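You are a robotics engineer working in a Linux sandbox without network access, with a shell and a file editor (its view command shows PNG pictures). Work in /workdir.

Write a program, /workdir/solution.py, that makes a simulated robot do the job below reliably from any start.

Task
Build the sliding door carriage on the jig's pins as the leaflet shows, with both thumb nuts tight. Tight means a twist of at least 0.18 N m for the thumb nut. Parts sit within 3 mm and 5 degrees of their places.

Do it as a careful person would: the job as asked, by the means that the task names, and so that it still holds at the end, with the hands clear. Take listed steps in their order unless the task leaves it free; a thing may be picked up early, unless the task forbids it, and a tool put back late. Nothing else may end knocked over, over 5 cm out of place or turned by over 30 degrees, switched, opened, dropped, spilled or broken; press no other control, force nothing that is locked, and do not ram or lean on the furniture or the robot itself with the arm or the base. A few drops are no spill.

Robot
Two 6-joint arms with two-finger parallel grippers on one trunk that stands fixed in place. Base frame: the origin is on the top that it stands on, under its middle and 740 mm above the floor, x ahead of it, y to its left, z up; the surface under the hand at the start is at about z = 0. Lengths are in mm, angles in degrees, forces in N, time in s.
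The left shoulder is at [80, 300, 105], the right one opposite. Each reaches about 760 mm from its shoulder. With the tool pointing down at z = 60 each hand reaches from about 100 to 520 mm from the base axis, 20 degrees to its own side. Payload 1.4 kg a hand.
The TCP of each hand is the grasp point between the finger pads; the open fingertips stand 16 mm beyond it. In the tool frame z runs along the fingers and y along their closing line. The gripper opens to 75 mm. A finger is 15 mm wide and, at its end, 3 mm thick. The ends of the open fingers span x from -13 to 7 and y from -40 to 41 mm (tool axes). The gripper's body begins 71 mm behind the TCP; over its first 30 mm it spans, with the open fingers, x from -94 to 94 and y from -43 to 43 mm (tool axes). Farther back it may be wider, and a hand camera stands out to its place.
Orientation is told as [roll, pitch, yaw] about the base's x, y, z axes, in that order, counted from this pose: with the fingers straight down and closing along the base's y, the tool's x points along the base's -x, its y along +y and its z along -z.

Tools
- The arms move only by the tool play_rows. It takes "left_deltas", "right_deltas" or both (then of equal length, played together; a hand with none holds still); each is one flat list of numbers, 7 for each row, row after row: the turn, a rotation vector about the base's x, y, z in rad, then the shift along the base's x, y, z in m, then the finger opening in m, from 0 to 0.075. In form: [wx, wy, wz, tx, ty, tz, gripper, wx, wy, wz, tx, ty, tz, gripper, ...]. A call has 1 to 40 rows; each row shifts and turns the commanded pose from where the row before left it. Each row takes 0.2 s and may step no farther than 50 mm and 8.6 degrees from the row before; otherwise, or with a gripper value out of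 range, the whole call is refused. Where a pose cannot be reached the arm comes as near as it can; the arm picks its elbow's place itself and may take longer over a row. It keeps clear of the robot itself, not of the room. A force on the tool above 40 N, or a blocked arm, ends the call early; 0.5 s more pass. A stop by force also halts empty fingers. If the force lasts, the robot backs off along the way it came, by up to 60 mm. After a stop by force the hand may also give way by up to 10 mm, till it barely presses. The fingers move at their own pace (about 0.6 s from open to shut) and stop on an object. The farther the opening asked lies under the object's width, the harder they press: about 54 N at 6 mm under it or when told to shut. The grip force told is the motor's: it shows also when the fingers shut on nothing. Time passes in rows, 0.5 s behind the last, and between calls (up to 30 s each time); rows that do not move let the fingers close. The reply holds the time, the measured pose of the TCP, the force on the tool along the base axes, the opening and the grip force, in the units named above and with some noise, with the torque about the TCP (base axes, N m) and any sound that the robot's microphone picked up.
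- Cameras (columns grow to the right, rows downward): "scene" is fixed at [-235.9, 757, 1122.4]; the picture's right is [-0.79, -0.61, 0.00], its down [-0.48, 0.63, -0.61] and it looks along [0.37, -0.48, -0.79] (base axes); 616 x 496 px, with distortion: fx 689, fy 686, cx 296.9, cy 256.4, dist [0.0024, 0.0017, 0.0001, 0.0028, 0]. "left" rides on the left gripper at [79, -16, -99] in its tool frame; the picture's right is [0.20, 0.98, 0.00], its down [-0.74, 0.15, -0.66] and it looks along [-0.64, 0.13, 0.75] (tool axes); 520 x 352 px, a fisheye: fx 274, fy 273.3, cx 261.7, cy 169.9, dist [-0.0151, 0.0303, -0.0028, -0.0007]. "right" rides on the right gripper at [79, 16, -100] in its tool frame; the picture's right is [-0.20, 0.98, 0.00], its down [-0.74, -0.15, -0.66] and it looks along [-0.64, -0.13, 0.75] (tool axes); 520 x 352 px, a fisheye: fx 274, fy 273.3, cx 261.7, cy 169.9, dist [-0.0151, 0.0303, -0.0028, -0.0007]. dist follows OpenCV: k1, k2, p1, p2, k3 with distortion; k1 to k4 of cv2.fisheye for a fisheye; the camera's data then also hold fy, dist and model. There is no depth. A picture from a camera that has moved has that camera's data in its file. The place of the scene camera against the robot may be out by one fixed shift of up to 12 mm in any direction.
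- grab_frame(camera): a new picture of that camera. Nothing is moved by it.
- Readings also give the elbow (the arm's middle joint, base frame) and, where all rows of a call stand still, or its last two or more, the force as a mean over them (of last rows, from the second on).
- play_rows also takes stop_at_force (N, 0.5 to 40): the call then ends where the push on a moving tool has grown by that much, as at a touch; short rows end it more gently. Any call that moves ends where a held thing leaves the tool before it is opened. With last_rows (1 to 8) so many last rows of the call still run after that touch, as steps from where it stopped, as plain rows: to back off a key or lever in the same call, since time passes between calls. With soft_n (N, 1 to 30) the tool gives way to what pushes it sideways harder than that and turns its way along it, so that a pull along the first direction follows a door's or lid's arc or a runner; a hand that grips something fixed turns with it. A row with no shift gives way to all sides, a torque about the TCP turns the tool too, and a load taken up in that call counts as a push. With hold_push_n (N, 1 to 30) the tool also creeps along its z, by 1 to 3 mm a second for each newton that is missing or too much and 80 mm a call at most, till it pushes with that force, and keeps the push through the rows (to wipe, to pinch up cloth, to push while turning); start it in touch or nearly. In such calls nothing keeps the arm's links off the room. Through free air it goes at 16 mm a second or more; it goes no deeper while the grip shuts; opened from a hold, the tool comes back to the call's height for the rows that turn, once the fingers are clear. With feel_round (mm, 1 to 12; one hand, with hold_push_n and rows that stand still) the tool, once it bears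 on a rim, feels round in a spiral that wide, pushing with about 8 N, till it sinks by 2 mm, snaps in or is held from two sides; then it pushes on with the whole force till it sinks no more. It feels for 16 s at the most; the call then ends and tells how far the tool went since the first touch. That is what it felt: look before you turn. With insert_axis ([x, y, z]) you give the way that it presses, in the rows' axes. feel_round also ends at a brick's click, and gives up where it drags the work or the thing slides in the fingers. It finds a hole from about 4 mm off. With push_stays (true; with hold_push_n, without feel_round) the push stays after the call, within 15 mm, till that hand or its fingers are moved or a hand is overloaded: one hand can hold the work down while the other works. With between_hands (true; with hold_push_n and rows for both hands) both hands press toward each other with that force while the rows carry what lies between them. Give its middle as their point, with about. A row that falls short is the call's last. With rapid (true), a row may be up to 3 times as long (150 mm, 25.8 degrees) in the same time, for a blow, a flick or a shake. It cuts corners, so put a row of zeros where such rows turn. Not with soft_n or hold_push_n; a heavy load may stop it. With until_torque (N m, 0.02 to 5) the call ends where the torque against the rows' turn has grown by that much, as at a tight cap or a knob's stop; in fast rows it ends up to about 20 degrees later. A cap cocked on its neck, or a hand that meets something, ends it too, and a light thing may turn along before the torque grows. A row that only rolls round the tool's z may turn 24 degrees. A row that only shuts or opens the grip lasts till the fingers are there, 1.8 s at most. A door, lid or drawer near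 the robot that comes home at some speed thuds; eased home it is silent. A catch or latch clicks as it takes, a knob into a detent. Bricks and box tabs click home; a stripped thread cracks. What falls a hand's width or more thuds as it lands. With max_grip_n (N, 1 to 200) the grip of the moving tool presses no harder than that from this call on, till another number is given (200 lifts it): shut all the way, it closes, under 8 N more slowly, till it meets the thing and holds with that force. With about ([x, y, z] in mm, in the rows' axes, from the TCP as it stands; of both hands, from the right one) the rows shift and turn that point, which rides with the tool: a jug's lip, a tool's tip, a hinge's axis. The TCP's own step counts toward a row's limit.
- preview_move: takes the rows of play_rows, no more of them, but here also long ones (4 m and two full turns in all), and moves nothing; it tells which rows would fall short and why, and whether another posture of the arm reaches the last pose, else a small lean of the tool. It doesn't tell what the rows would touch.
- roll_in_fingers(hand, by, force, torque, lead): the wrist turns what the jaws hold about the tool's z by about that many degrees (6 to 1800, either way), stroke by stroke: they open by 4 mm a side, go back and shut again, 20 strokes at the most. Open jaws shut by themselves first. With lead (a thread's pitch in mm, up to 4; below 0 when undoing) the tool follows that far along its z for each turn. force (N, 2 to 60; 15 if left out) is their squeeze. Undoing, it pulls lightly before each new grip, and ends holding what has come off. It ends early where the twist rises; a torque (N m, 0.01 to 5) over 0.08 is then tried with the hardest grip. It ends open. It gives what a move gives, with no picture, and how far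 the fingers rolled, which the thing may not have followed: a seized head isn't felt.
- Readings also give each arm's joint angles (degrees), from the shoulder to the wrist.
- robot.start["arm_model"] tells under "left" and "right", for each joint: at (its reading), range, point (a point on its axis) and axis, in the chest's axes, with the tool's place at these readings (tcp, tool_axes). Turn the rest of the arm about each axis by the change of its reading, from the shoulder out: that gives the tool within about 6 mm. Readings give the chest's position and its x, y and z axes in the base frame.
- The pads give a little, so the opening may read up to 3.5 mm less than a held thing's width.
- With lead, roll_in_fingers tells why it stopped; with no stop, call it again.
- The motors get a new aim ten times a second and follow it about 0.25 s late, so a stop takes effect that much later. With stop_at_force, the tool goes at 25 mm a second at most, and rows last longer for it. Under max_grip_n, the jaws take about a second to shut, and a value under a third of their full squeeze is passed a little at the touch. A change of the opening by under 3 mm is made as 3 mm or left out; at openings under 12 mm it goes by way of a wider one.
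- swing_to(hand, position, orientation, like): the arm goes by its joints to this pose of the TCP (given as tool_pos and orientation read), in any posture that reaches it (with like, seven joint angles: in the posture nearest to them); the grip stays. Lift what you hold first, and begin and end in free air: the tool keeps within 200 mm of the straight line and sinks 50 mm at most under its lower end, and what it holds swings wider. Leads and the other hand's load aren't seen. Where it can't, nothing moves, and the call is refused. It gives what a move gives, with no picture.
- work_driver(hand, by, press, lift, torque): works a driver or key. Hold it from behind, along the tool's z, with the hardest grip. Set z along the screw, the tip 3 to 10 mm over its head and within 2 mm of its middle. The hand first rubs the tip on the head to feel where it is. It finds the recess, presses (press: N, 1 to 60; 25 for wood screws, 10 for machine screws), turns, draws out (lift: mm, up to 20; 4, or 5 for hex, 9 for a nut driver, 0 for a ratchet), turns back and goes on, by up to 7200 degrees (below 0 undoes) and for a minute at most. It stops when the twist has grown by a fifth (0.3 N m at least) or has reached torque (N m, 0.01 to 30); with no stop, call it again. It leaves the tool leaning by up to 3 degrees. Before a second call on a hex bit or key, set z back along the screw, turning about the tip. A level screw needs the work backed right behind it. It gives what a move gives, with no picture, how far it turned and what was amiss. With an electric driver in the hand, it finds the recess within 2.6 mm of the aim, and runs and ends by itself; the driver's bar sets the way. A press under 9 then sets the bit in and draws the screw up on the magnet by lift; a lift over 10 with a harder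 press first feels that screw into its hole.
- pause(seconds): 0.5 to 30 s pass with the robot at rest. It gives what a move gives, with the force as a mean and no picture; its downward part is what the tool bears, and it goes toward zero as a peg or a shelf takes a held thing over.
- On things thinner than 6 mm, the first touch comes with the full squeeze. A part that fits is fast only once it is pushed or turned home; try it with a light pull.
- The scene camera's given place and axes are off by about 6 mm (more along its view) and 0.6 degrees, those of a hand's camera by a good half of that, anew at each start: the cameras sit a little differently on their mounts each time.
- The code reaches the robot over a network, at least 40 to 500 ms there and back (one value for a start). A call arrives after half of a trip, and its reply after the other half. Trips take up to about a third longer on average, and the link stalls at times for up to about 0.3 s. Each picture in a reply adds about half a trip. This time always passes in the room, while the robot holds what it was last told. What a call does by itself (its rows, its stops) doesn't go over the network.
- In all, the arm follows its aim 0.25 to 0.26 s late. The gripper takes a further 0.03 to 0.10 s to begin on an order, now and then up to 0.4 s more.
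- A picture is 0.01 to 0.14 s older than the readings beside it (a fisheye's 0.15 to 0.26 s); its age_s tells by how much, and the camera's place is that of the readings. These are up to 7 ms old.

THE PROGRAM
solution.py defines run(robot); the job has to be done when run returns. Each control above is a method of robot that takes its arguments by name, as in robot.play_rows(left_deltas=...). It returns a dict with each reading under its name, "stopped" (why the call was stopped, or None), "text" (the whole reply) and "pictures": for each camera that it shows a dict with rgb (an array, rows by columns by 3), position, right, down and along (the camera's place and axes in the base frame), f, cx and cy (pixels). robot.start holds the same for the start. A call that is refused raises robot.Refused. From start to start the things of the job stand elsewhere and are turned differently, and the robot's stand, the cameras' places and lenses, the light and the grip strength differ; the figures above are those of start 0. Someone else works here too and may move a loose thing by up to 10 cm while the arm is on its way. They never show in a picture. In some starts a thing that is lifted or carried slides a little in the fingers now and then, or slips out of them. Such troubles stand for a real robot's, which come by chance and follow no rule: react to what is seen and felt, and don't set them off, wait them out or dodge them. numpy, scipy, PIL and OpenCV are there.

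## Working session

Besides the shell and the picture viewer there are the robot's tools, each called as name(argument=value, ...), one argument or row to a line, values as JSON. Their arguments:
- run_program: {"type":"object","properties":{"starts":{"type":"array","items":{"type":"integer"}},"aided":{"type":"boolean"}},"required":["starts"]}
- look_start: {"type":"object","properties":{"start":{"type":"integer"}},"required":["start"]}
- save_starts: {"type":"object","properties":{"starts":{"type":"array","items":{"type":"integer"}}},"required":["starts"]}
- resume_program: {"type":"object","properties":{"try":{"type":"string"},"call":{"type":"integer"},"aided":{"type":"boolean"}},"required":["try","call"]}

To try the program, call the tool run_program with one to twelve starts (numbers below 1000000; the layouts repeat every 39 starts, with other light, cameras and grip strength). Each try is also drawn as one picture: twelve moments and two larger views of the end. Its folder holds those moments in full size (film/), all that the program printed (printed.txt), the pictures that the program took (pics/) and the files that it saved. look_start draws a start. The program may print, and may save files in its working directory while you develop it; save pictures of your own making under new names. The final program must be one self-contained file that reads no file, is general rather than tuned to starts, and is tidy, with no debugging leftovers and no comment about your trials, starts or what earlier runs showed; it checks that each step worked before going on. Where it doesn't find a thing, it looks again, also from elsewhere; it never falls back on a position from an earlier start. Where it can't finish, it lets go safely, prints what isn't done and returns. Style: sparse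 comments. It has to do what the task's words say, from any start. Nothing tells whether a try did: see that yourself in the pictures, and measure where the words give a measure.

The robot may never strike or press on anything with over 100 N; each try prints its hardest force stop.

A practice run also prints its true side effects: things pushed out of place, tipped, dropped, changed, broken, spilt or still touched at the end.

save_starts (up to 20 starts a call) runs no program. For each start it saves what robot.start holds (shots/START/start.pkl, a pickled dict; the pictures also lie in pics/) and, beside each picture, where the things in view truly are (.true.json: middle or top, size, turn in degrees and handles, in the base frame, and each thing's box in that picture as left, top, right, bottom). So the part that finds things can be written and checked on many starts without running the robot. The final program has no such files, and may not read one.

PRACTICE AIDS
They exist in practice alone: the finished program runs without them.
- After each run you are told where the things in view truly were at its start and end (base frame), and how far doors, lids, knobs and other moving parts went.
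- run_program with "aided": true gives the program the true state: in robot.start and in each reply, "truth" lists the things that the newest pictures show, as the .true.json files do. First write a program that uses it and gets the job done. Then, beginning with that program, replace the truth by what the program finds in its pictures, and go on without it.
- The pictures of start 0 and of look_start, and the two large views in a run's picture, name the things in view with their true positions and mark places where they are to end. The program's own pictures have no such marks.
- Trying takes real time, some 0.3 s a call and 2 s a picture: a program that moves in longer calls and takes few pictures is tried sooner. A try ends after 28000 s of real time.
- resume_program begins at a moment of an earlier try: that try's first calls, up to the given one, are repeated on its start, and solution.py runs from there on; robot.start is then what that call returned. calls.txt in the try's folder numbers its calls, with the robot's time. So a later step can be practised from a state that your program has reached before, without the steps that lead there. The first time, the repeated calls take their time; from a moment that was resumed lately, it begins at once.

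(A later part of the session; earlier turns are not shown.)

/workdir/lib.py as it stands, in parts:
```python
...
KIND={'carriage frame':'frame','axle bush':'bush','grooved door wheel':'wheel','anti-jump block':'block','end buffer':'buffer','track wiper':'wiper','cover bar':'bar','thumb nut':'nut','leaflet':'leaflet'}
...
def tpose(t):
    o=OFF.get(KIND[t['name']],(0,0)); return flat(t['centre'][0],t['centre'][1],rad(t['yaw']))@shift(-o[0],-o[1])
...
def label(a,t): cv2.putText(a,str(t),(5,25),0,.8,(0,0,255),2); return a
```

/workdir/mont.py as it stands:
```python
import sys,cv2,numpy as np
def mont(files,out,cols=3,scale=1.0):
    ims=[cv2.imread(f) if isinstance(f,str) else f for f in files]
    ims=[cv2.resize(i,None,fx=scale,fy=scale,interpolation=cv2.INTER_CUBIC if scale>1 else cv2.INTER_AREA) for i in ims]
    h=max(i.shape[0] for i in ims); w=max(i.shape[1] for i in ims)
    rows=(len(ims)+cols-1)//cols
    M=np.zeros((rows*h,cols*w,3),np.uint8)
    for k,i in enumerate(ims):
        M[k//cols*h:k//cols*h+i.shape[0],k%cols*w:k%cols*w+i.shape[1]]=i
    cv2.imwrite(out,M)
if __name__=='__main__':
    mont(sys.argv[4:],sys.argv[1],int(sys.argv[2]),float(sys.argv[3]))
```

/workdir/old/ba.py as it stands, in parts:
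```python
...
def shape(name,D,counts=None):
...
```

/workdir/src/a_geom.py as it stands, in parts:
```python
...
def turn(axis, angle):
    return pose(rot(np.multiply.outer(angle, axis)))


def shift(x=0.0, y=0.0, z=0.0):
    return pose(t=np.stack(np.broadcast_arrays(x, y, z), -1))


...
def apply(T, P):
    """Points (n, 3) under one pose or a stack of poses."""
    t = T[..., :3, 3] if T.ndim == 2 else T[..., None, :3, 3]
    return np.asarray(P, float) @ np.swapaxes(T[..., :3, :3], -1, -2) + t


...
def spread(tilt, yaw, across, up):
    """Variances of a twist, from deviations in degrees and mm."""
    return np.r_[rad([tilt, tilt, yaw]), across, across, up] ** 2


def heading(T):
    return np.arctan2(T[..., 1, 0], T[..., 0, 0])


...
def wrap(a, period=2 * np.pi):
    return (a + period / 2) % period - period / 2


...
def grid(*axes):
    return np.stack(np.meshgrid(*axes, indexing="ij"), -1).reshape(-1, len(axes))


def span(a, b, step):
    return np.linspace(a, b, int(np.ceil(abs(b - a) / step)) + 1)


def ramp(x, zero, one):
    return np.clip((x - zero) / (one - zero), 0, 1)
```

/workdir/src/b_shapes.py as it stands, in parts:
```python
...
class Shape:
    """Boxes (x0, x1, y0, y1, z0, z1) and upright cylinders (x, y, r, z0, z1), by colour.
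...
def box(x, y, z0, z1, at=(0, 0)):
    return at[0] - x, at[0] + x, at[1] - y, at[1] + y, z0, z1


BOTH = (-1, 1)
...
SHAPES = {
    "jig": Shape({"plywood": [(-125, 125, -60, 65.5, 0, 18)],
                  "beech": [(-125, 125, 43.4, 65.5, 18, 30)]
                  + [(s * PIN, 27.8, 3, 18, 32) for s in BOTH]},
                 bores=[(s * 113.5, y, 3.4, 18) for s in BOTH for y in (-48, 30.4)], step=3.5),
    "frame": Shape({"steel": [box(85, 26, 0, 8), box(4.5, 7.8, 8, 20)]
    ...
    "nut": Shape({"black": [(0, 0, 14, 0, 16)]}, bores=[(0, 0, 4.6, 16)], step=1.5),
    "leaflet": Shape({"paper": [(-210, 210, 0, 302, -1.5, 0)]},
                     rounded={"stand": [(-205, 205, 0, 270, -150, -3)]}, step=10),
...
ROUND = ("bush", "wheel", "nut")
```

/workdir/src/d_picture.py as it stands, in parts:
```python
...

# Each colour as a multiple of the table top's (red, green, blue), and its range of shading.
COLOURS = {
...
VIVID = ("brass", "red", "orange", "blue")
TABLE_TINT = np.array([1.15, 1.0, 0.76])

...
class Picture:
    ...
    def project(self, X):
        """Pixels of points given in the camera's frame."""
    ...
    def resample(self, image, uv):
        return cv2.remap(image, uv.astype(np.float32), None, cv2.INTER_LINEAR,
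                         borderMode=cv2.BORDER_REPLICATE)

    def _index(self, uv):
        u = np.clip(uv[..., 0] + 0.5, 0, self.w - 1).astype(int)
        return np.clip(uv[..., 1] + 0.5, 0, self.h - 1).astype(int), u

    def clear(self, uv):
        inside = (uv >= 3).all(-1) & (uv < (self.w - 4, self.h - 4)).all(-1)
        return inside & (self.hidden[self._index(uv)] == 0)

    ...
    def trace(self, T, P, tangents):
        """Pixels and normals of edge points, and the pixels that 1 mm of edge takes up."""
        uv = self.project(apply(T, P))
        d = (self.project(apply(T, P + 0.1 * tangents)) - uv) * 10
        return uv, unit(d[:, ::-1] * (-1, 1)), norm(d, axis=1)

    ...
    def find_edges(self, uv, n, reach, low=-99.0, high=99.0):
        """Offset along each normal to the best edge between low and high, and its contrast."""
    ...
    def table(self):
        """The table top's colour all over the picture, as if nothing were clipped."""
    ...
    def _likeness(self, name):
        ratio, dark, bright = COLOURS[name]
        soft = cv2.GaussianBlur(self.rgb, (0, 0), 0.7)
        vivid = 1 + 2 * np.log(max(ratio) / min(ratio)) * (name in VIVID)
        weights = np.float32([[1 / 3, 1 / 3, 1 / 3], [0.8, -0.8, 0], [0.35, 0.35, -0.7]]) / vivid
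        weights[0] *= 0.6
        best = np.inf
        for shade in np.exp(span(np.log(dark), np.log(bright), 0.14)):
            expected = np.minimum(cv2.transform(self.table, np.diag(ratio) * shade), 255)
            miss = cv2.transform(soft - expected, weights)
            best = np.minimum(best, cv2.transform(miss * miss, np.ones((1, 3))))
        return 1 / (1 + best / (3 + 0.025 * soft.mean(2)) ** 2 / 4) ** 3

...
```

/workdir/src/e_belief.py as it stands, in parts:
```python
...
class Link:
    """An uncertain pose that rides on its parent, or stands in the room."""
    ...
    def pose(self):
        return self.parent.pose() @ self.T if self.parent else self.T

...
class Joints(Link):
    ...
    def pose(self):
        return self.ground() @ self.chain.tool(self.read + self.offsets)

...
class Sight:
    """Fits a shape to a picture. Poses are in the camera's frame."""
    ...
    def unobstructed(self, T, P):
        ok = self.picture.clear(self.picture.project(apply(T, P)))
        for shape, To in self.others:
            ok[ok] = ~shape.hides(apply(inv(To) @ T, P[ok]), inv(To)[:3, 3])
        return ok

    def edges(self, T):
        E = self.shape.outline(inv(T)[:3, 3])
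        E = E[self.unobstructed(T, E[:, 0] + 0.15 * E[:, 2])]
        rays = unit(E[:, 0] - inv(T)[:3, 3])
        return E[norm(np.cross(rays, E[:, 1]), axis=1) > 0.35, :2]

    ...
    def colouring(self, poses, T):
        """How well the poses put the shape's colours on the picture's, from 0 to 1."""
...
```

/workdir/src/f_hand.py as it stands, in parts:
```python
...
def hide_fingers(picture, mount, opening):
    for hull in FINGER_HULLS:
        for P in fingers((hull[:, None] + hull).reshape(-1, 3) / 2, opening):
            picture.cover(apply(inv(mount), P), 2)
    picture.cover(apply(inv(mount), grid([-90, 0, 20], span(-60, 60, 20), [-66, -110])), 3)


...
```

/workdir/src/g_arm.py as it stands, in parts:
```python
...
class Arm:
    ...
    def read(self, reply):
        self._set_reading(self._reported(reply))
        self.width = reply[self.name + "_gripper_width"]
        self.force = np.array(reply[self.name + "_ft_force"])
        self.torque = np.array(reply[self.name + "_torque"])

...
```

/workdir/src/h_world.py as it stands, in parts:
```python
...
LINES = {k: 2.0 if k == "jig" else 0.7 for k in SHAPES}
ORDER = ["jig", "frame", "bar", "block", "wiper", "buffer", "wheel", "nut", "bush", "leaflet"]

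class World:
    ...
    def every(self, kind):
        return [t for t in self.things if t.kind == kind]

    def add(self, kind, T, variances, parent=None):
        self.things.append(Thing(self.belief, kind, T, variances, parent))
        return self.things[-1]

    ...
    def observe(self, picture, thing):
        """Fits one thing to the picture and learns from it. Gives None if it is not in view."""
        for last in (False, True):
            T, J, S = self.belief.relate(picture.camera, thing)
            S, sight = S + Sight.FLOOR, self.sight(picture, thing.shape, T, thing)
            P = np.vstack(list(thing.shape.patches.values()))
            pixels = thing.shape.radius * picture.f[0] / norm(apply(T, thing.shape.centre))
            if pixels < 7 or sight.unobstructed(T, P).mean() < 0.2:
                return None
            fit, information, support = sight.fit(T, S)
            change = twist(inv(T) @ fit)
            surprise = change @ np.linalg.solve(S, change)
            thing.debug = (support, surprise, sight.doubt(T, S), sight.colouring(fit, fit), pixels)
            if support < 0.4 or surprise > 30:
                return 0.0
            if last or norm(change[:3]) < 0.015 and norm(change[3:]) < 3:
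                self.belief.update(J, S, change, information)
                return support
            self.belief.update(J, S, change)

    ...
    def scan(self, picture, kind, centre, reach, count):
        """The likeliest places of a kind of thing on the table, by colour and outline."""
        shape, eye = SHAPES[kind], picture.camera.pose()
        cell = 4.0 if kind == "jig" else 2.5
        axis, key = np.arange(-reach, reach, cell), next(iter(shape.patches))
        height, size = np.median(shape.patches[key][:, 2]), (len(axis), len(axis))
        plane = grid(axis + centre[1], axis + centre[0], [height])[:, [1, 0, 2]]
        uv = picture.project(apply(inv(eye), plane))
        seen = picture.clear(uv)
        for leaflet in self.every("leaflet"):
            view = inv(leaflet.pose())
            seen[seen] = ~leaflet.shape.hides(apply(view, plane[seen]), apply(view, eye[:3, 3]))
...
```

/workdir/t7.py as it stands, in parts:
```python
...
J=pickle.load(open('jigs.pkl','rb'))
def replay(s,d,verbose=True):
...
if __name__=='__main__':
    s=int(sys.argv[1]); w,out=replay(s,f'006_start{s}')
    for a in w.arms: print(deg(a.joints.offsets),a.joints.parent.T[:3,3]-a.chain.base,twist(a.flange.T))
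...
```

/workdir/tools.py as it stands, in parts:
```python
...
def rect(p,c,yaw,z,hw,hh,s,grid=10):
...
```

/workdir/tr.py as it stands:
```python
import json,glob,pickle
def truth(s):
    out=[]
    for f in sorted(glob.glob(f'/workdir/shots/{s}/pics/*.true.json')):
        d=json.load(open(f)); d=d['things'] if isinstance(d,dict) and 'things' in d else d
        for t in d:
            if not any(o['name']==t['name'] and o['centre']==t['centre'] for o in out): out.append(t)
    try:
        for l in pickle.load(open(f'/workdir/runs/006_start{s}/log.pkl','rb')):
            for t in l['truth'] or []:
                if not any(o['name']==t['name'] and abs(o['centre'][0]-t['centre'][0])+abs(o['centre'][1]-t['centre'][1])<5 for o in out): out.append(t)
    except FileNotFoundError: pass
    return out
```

View /workdir/v/a.png

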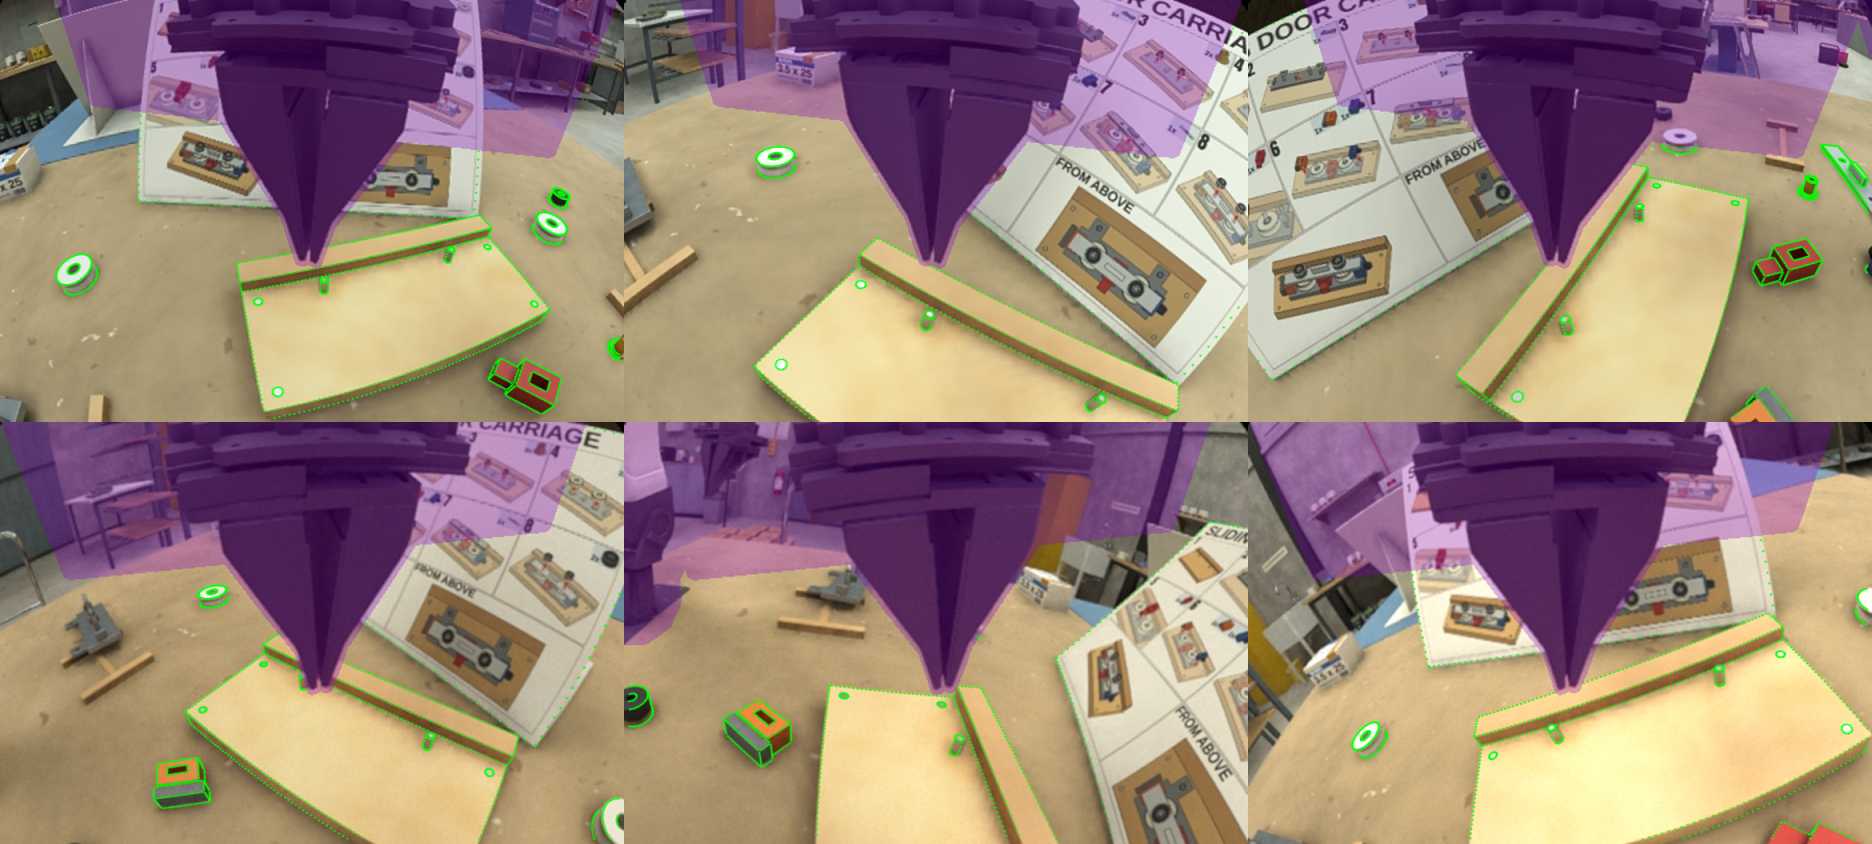

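```bash
cd /workdir && python3 - <<'E'
s=open('src/f_hand.py').read()
s=s.replace("grid([-90, 0, 20], span(-60, 60, 20), [-66, -110])","grid([-60, 8], span(-46, 46, 16), [-68, -110])")
open('src/f_hand.py','w').write(s)
s=open('src/h_world.py').read()
s=s.replace("S, sight = S + Sight.FLOOR, self.sight(picture, thing.shape, T, thing)","""S = S + Sight.FLOOR * (400 if thing.kind == "leaflet" else 1)
            sight = self.sight(picture, thing.shape, T, thing)""")
open('src/h_world.py','w').write(s)
E
cat > t8.py <<'E'
from t7 import *
stats={};rect=[]
for s in [0,1,2,7,9,12,17,19,25,30,37,38]:
    w,out=replay(s,f'006_start{s}',False); jig=w.every('jig')[0]
    print(s,[deg(a.joints.offsets).round(1).tolist() for a in w.arms],[(a.joints.parent.T[:3,3]-a.chain.base).round(1).tolist() for a in w.arms],[a.flange.T[:3,3].round(1).tolist() for a in w.arms],'fails',[(l['cam'][0],k.kind) for l,p,C,r,_ in out for k,v in r.items() if v==0])
    acc=[]
    for l,p,C,r,_ in out:
        for t,v in r.items():
            if v and v>.55:
                T=inv(C)@t.pose(); sg=Sight(p,t.shape,[(o.shape,inv(C)@o.pose()) for o in w.things if o is not t])
                for n,P in t.shape.patches.items():
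                    if n not in COLOURS: continue
                    P=P[sg.unobstructed(T,P)]; i=p._index(p.project(apply(T,P)))
                    stats.setdefault(n,[]).append((s,l['cam'],cv2.GaussianBlur(p.rgb,(0,0),.7)[i],p.table[i]))
        G=grid(np.arange(-430,430,1.),np.arange(-200,60,1.),[10]); uv=p.project(apply(inv(C)@jig.pose(),G)).reshape(860,260,2)
        a=p.resample(p.rgb/p.table,uv)*150; a[~p.clear(uv)]=np.nan; acc.append(a)
    rect.append(label(np.nan_to_num(np.nanmedian(acc,0)).clip(0,255).astype(np.uint8).transpose(1,0,2)[::-1,:,::-1].copy(),s))
pickle.dump(stats,open('stats.pkl','wb')); pickle.dump(rect,open('v/rect.pkl','wb'))
for a in rect:
    for x in range(30,860,50): a[:,x]=a[:,x]*.7
    for y in range(10,260,50): a[y]=a[y]*.7
mont(rect,'v/a.png',2)
E
python3 -W ignore t8.py
```

```text
0 [[0.1, 1.4, -0.8, 2.0, 0.4, 0.6], [-0.1, 1.0, -0.2, -0.1, -0.4, 2.1]] [[6.8, 1.2, -1.3], [0.8, -3.8, 1.3]] [[1.4, 0.1, -0.4], [0.9, 0.2, -0.6]] fails [('l', 'bush')]
1 [[-0.2, 0.8, 0.4, 1.4, -1.3, -0.2], [-0.0, 0.4, 0.5, -2.5, -0.5, 4.4]] [[9.6, 4.1, 1.4], [-6.4, -4.5, 2.9]] [[1.5, 0.4, -0.8], [0.9, -0.1, -1.0]] fails []
2 [[0.8, 0.5, -0.3, 0.1, 3.7, -2.5], [0.2, 0.3, -0.8, -2.9, -1.1, 6.1]] [[0.7, -7.3, -1.7], [-16.0, -9.9, 0.0]] [[1.2, 0.8, -0.4], [1.4, -0.2, -1.1]] fails [('l', 'nut')]
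7 [[-0.6, 0.8, -0.0, 2.4, -2.0, 2.2], [-0.1, 1.3, -0.7, 3.2, -1.1, -6.5]] [[10.8, 4.5, -2.7], [11.9, -0.2, -2.1]] [[1.6, 0.4, -1.4], [0.2, -1.3, -0.3]] fails [('r', 'bush'), ('l', 'bush')]
9 [[0.9, 0.5, 1.1, 0.6, 2.7, 1.2], [0.1, 0.4, 0.3, -2.8, 0.6, 2.4]] [[8.8, -0.6, 3.4], [-8.4, -2.2, 5.0]] [[1.3, 0.5, -0.7], [1.5, 0.1, -0.5]] fails []
12 [[0.3, 0.9, 0.7, 2.6, 0.9, 0.0], [0.6, 0.6, -0.1, -0.6, 1.7, 1.8]] [[14.1, 1.1, 0.7], [-2.6, -1.3, 0.7]] [[1.3, 0.4, -1.3], [1.0, -0.4, -0.7]] fails []
17 [[-0.0, 0.9, -0.2, -1.4, -0.2, 0.8], [-0.3, 1.0, -0.4, -1.7, -1.0, 0.5]] [[-4.7, 1.4, -0.7], [-6.9, -4.0, 3.0]] [[1.2, 0.3, -0.4], [1.5, -0.4, -0.8]] fails []
19 [[0.3, 0.6, 1.1, -1.4, 0.6, -1.9], [0.1, 1.3, 0.4, 3.2, -0.3, -3.2]] [[-0.5, -0.8, 3.2], [16.4, -2.2, 4.4]] [[0.5, 1.2, -1.2], [1.9, -0.3, -0.3]] fails []
25 [[0.1, 0.1, 0.1, 0.2, 1.2, -4.8], [-0.2, 0.9, -0.3, 0.0, -1.3, 2.5]] [[1.3, -5.2, -1.6], [0.3, -5.0, 1.2]] [[1.5, 0.1, -0.6], [1.4, -0.0, -1.0]] fails [('l', 'nut')]
30 [[-0.8, 0.7, 0.1, 3.9, -2.0, 2.2], [-0.2, 1.1, 0.5, 2.0, 0.5, -1.4]] [[16.4, 6.1, -0.6], [9.2, 2.9, 3.5]] [[1.8, 0.5, -1.4], [1.4, -0.1, -0.5]] fails [('s', 'wheel'), ('s', 'nut'), ('s', 'nut'), ('s', 'bush'), ('s', 'bush'), ('s', 'nut'), ('s', 'bush'), ('l', 'wiper'), ('l', 'nut'), ('l', 'nut'), ('l', 'wiper'), ('l', 'nut'), ('l', 'bush'), ('r', 'nut')]
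37 [[0.3, 0.2, 0.3, -4.0, 1.3, 0.1], [-0.4, 1.1, 0.1, 3.5, -1.5, -4.1]] [[-14.9, -1.8, 3.4], [18.3, -1.0, 2.2]] [[1.0, 0.4, -0.7], [1.7, -0.4, 0.1]] fails [('l', 'nut'), ('l', 'nut')]
38 [[-0.6, 1.5, 0.2, -1.5, -2.6, -0.7], [-0.6, 0.4, -0.3, -2.8, -2.5, -3.2]] [[-2.4, 4.3, 2.7], [-12.7, -2.9, 2.4]] [[1.0, 0.1, -0.5], [1.2, -0.2, -0.5]] fails [('s', 'buffer'), ('s', 'buffer'), ('l', 'bush')]
```

View /workdir/v/a.png

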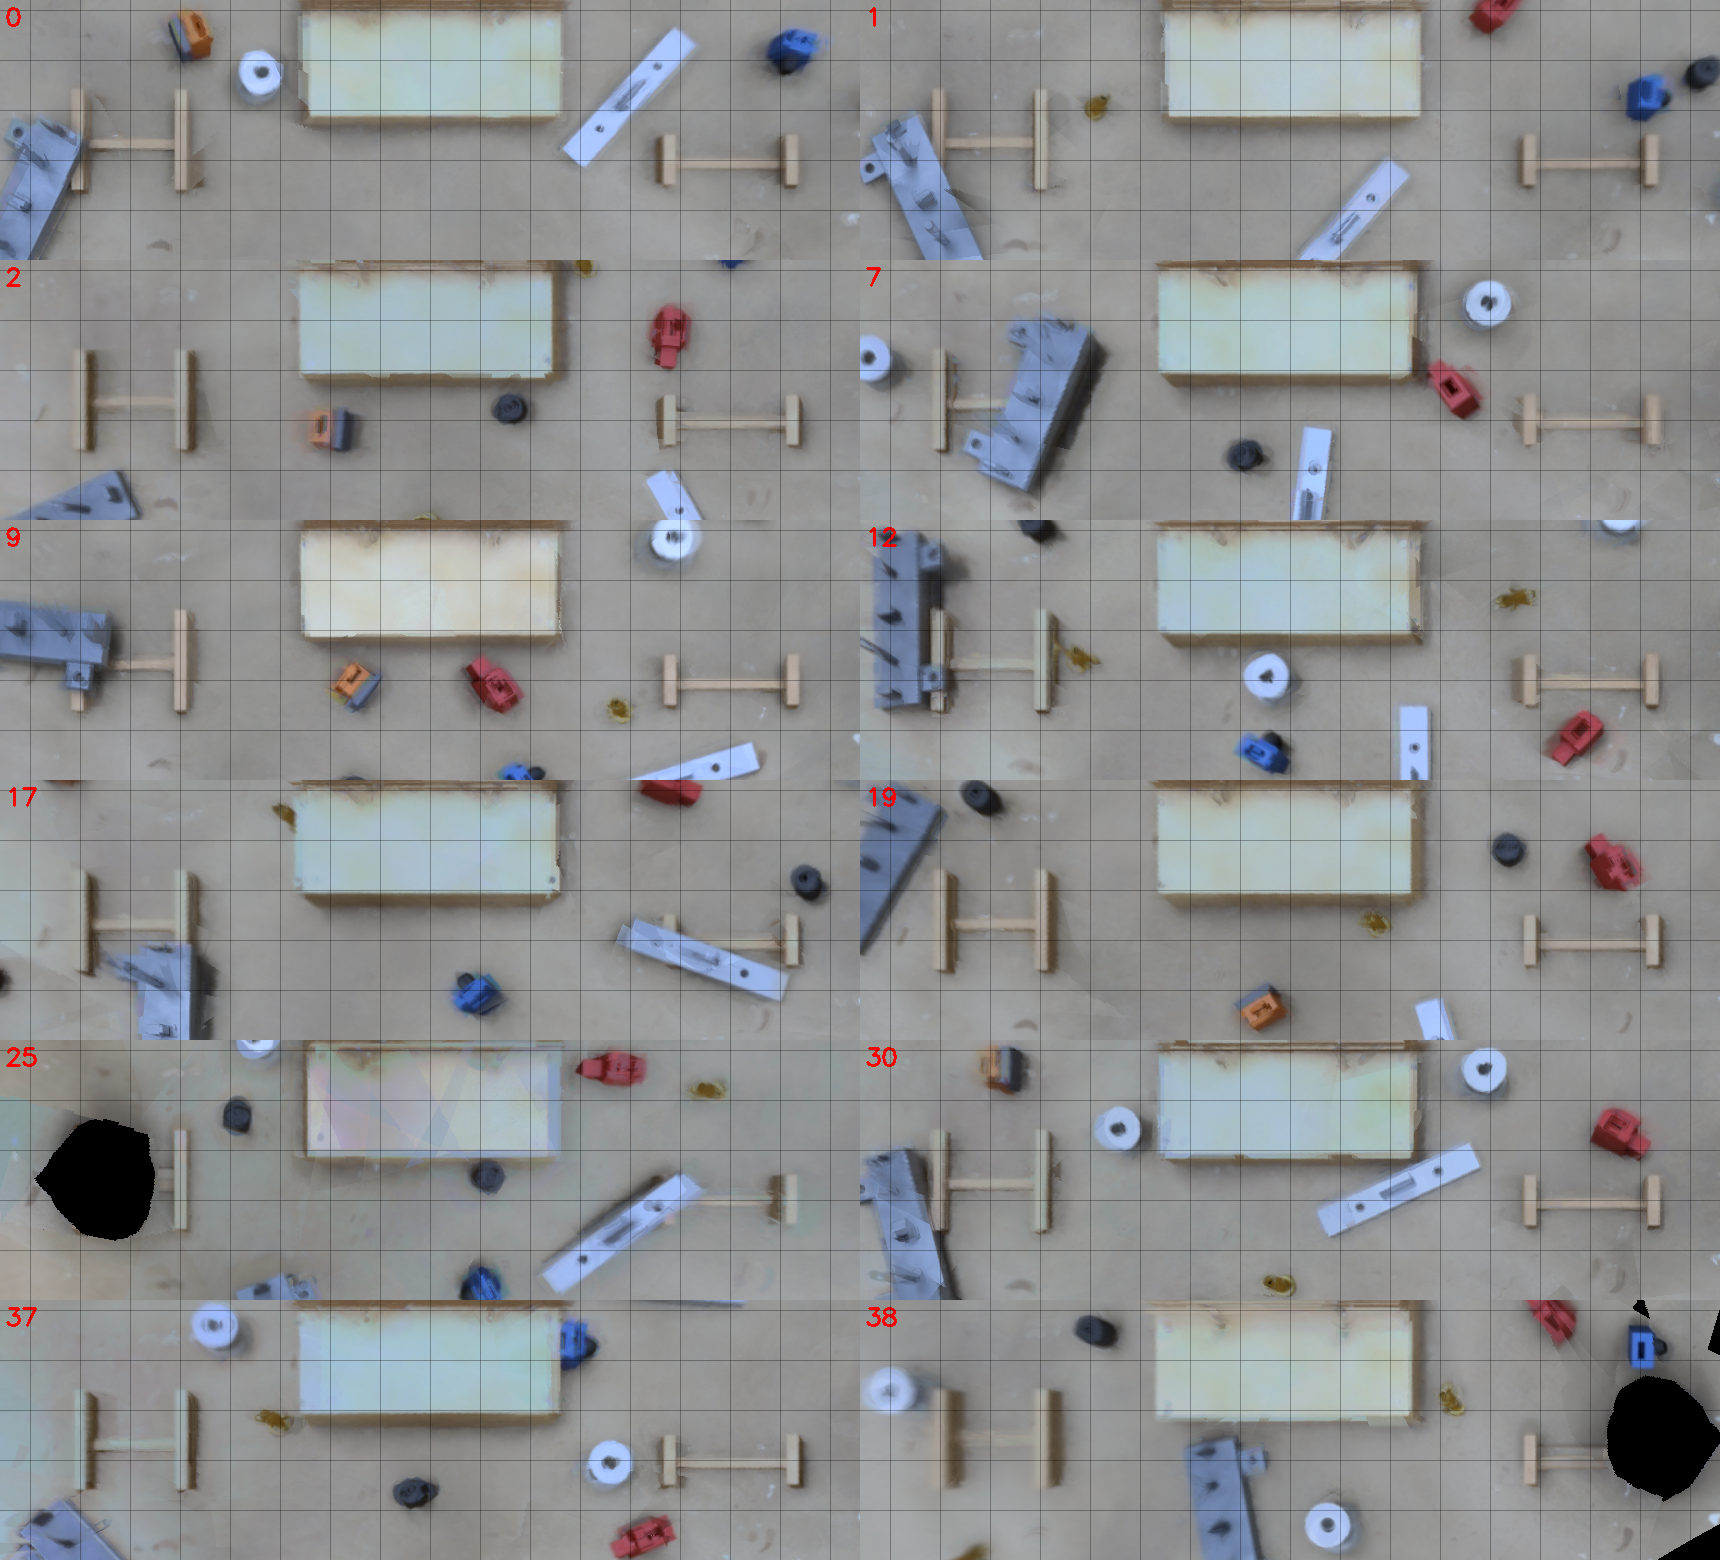

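```bash
cd /workdir && cat > t9.py <<'E'
from lib import *
st=pickle.load(open('stats.pkl','rb'))
for n,L in st.items():
    c=np.vstack([l[2] for l in L]); t=np.vstack([l[3] for l in L]); ok=(c.max(1)<248)&(t.max(1)<245)
    r=c[ok]/t[ok]; g=r[:,1]
    print(n,len(L),'sat %.2f'%(1-ok.mean()),'G',np.percentile(g,[3,25,50,75,97]),'R/G',np.percentile(r[:,0]/g,[5,25,50,75,95]),'B/G',np.percentile(r[:,2]/g,[5,25,50,75,95]))
    if n in('brass','black','steel','orange','red'):
        for lo,hi in zip(np.percentile(g,[0,33,67]),np.percentile(g,[33,67,100])):
            m=(g>=lo)&(g<hi); print('    ',np.median(r[m],0))
E
python3 t9.py
cat > t10.py <<'E'
from t7 import *
from scipy.optimize import least_squares
def rs(x):
    a,b,c,d,e,f,h,h2,g,i,j,k,l,m,n,h3=x
    return Shape({'beech':[(a-c,a+c,d,e,0,h),(b-c,b+c,d,e,0,h),(a+c,b-c,f-n,f+n,0,h2),(g-j,g+j,k,l,0,h3),(i-j,i+j,k,l,0,h3),(g+j,i-j,m-n,m+n,0,h2)]},step=4)
x=np.array([-350,-250,6,-130,-30,-85,12,8,240,363,6,-126,-75,-103,4,12.])
V=[]
for s in [2,9,19,37,1,12]:
    w,out=replay(s,f'006_start{s}',False); jig=w.every('jig')[0]
    V+=[(p,inv(C)@jig.pose(),[(o.shape,inv(C)@o.pose()) for o in w.things]) for l,p,C,r,_ in out if l['cam']!='scene' and sum(bool(v) for v in r.values())>=3]
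import scipy.optimize
def sc(x,R):
    sh=rs(x); tot=0
    for p,T,o in V:
        E=Sight(p,sh,o).edges(T); E=E[norm(apply(T,E[:,0]),axis=1)<380]
        if len(E)<5: continue
        uv,n,L=p.trace(T,E[:,0],E[:,1]); off,c=p.find_edges(uv,n,2); tot+=(ramp(c,2,10)*np.exp(-.5*(off/R)**2)-.35).sum()
    return tot
best=sc(x,.8)
for step,R in((1.5,.8),(1,.8),(.5,.6),(.3,.5)):
    best=sc(x,R)
    for k in range(len(x)):
        for d in(step,-step):
            while True:
                y=x.copy(); y[k]+=d; v=sc(y,R)
                if v<=best: break
                x,best=y,v
    print(x,best)
E
python3 t10.py
```

```text
plywood 153 sat 0.51 G [0.8  1.11 1.25 1.3  1.4 ] R/G [0.88 0.93 0.97 1.02 1.06] B/G [0.91 0.95 0.98 1.01 1.08]
beech 153 sat 0.37 G [0.85 1.04 1.11 1.16 1.24] R/G [0.95 1.   1.03 1.06 1.08] B/G [0.92 0.94 0.96 0.97 1.01]
aluminium 88 sat 0.29 G [0.82 1.08 1.2  1.32 1.51] R/G [0.85 0.85 0.86 0.88 0.9 ] B/G [1.21 1.26 1.28 1.3  1.33]
red 100 sat 0.08 G [0.34 0.46 0.52 0.59 0.73] R/G [1.5  1.8  2.03 2.25 2.57] B/G [1.04 1.1  1.16 1.19 1.22]
     [0.98 0.42 0.48]
     [1.06 0.52 0.6 ]
     [1.08 0.63 0.71]
orange 87 sat 0.23 G [0.69 0.79 0.85 0.89 0.98] R/G [1.1  1.2  1.29 1.39 1.48] B/G [0.67 0.76 0.82 0.88 0.95]
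     [1.01 0.77 0.6 ]
     [1.09 0.85 0.7 ]
     [1.12 0.91 0.78]
felt 87 sat 0.10 G [0.61 0.72 0.77 0.82 0.94] R/G [0.87 0.9  0.95 1.03 1.17] B/G [0.97 1.11 1.21 1.27 1.31]
blue 94 sat 0.04 G [0.58 0.69 0.74 0.8  0.89] R/G [0.55 0.59 0.64 0.71 0.82] B/G [1.44 1.68 1.82 1.89 1.96]
black 245 sat 0.06 G [0.32 0.4  0.46 0.55 0.86] R/G [0.84 0.87 0.9  0.95 0.99] B/G [1.04 1.11 1.23 1.27 1.37]
     [0.33 0.38 0.47]
     [0.41 0.46 0.56]
     [0.57 0.6  0.7 ]
white 197 sat 0.44 G [1.08 1.22 1.3  1.38 1.51] R/G [0.85 0.87 0.88 0.9  0.92] B/G [1.16 1.2  1.23 1.25 1.31]
paper 137 sat 0.14 G [0.58 0.92 1.07 1.19 1.36] R/G [0.88 0.9  0.9  0.94 1.1 ] B/G [0.86 1.14 1.18 1.21 1.23]
brass 96 sat 0.07 G [0.4  0.54 0.65 0.8  1.08] R/G [0.98 1.06 1.11 1.18 1.31] B/G [0.36 0.53 0.65 0.74 0.86]
     [0.61 0.5  0.23]
     [0.73 0.65 0.42]
     [0.9  0.87 0.66]
steel 38 sat 0.20 G [0.51 0.76 0.84 0.92 1.05] R/G [0.83 0.84 0.85 0.88 0.93] B/G [1.14 1.25 1.28 1.3  1.31]
     [0.63 0.73 0.9 ]
     [0.72 0.84 1.07]
     [0.83 0.96 1.23]
[-353.  -248.5    6.  -130.   -31.5  -82.    10.5    8.   238.5  363.     6.  -126.   -76.5 -103.     4.    10.5] 1862.7690522329412
[-353.  -249.5    6.  -130.   -30.5  -82.    10.5    7.   239.5  362.     6.  -125.   -75.5 -102.     4.    10.5] 2654.9165009025137
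[-352.5 -249.5    6.  -130.   -30.5  -82.    10.5    6.   239.5  362.     6.  -125.   -75.5 -102.     4.5   10. ] 2270.4844834915502
[-352.8 -249.5    6.  -130.3  -30.2  -81.4   10.2    6.   239.5  362.     5.7 -125.   -75.5 -101.7    4.5   10. ] 2131.223149607878
```

```bash
cd /workdir && python3 - <<'E'
s=open('src/d_picture.py').read()
a=s.index('# Each colour'); b=s.index('TABLE_TINT = ')
s=s[:a]+'''# Red and blue against green, as multiples of the table top's; range of brightness; leeway.
COLOURS = {
    "table": (1, 1, 0.55, 1.08, 1), "plywood": (0.98, 0.98, 1.17, 1.45, 1),
    "beech": (1.04, 0.96, 0.9, 1.22, 1), "paper": (0.9, 1.19, 0.9, 1.4, 1),
    "brass": (1.12, 0.5, 0.4, 1.25, 1.4), "red": (2.1, 1.16, 0.33, 0.72, 2.5),
    "orange": (1.38, 0.77, 0.55, 1.05, 1.4), "blue": (0.6, 1.87, 0.4, 0.95, 2.2),
    "white": (0.88, 1.23, 1.05, 1.55, 1), "aluminium": (0.86, 1.28, 0.78, 1.6, 1),
    "steel": (0.85, 1.28, 0.5, 1.25, 1), "felt": (0.92, 1.23, 0.45, 0.9, 1),
    "black": (0.9, 1.22, 0.15, 0.58, 1),
}
'''+s[b:]
s=s.replace('''        ratio, dark, bright = COLOURS[name]''','''        red, blue, dark, bright, leeway = COLOURS[name]''')
s=s.replace('''        vivid = 1 + 2 * np.log(max(ratio) / min(ratio)) * (name in VIVID)
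''','').replace("/ vivid","/ leeway").replace("np.diag(ratio)","np.diag([red, 1, blue])")
open('src/d_picture.py','w').write(s)
s=open('src/b_shapes.py').read()
s=s.replace('''    "leaflet": Shape''','''    "rests": Shape({"beech": [box(6, 50, 0, 10.2, (-301 + s * 51.5, -80.3)) for s in BOTH]
                    + [box(6, 25, 0, 10.2, (300.7 + s * 61.3, -100.3)) for s in BOTH]
                    + [box(45.5, 5, 0, 6, (-301, -80.6)), box(55.3, 5, 0, 6, (300.7, -100.8))]}, step=4),
    "leaflet": Shape''')
open('src/b_shapes.py','w').write(s)
s=open('src/h_world.py').read()
s=s.replace('"bush", "leaflet"]','"bush", "rests", "leaflet"]')
s=s.replace('cell = 4.0 if kind == "jig" else 2.5','cell = 4.0 if kind == "jig" else 3.0 if shape.radius > 50 else 2.2')
open('src/h_world.py','w').write(s)
E
cat > t11.py <<'E'
from t7 import *
P=np.array([(inv(J[s])@tpose(t))[:2,3] for s in range(39) if s not in(11,13,30,34) for t in truth(s) if t['name'] in KIND and t['name']!='leaflet']); print(P.min(0),P.max(0))
R=[]
for s in map(int,sys.argv[2:]):
    w,out=replay(s,f'006_start{s}',False); jig=w.every('jig')[0]; keep=w.things
    w.things=[t for t in keep if t.kind in('jig','leaflet')]; w.add('rests',np.eye(4),np.zeros(6),jig)
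    TT=[(KIND[t['name']],tpose(t)) for t in truth(s) if t['name'] in KIND]
    for i,(l,p,C,r,_) in enumerate(out):
        if i==1 or i%2 and i<8: continue
        p.camera=Link(w.belief,None,C,np.zeros(6))
        for kind in ORDER[1:9]:
            for sc,T in w.scan(p,kind,apply(jig.pose(),[0,-80,0]),520,3):
                if sc<.2: continue
                sh=SHAPES[kind]; best=None
                for flip in ([0] if kind in ROUND+('bar',) else [0,np.pi]):
                    c=sh.patches[next(iter(sh.patches))].mean(0)*[1,1,0]
                    Tc=inv(C)@T@shift(*c)@turn(EZ,flip)@shift(*-c); sg=w.sight(p,sh,Tc)
                    F,H,sup=sg.fit(Tc,np.diag(spread(4,4,5,4) if kind in('frame','bar') else spread(.3,0 if kind in ROUND else 10,3,.5))+Sight.FLOOR)
                    f=(sup,sg.colouring(F,F),F,sg.unobstructed(F,np.vstack(list(sh.patches.values()))).mean())
                    if best is None or f[0]+f[1]>best[0]+best[1]: best=f
                Tw=C@best[2]; e=[(norm(Tw[:2,3]-U[:2,3]),0 if kind in ROUND else abs(deg(wrap(heading(Tw)-heading(U),np.pi if kind=='bar' else 2*np.pi)))) for k,U in TT if k==kind]
                e=min(e) if e else (999,0)
                R.append((s,i,kind,sc,best[0],best[1],best[3],sh.radius*p.f[0]/norm(Tc[:3,3]),*e,Tw,cv2.getRectSubPix(p.rgb[...,::-1].astype(np.uint8),(60,60) if sh.radius<50 else (160,160),tuple(np.clip(p.project(apply(best[2],sh.centre)),0,600).tolist()))))
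pickle.dump(R,open(sys.argv[1],'wb'))
E
export OMP_NUM_THREADS=1 OPENBLAS_NUM_THREADS=1; time (python3 t11.py d1.pkl 0 1 2 7 9 12 & python3 t11.py d2.pkl 17 19 25 30 37 38; wait)
```

```text
Still running in the background as job /tmp/bash_jobs.1000/7ccb7e679d07 (pid 2657).
```

```bash
cd /workdir; ls; ls src; cat /tmp/bash_jobs.1000/7ccb7e679d07/stdout | tail -30; cat /tmp/bash_jobs.1000/7ccb7e679d07/rc; ps aux | grep python | head
```

```text
ex3.py
exlib.py
jigs.pkl
lib.py
mont.py
mount4.pkl
old
pics
runs
shots
solution.py
src
start0
stats.pkl
t1.py
t10.py
t11.py
t2.py
t3.py
t4.py
t5.py
t6.py
t7.py
t8.py
t9.py
tools.py
tr.py
v
a_geom.py
b_shapes.py
c_chain.py
d_picture.py
e_belief.py
f_hand.py
g_arm.py
h_world.py
agent     2691  0.0  0.0   4320  2656 ?        S    23:38   0:00 grep pythoncat: /tmp/bash_jobs.1000/7ccb7e679d07/rc: No such file or directory
```

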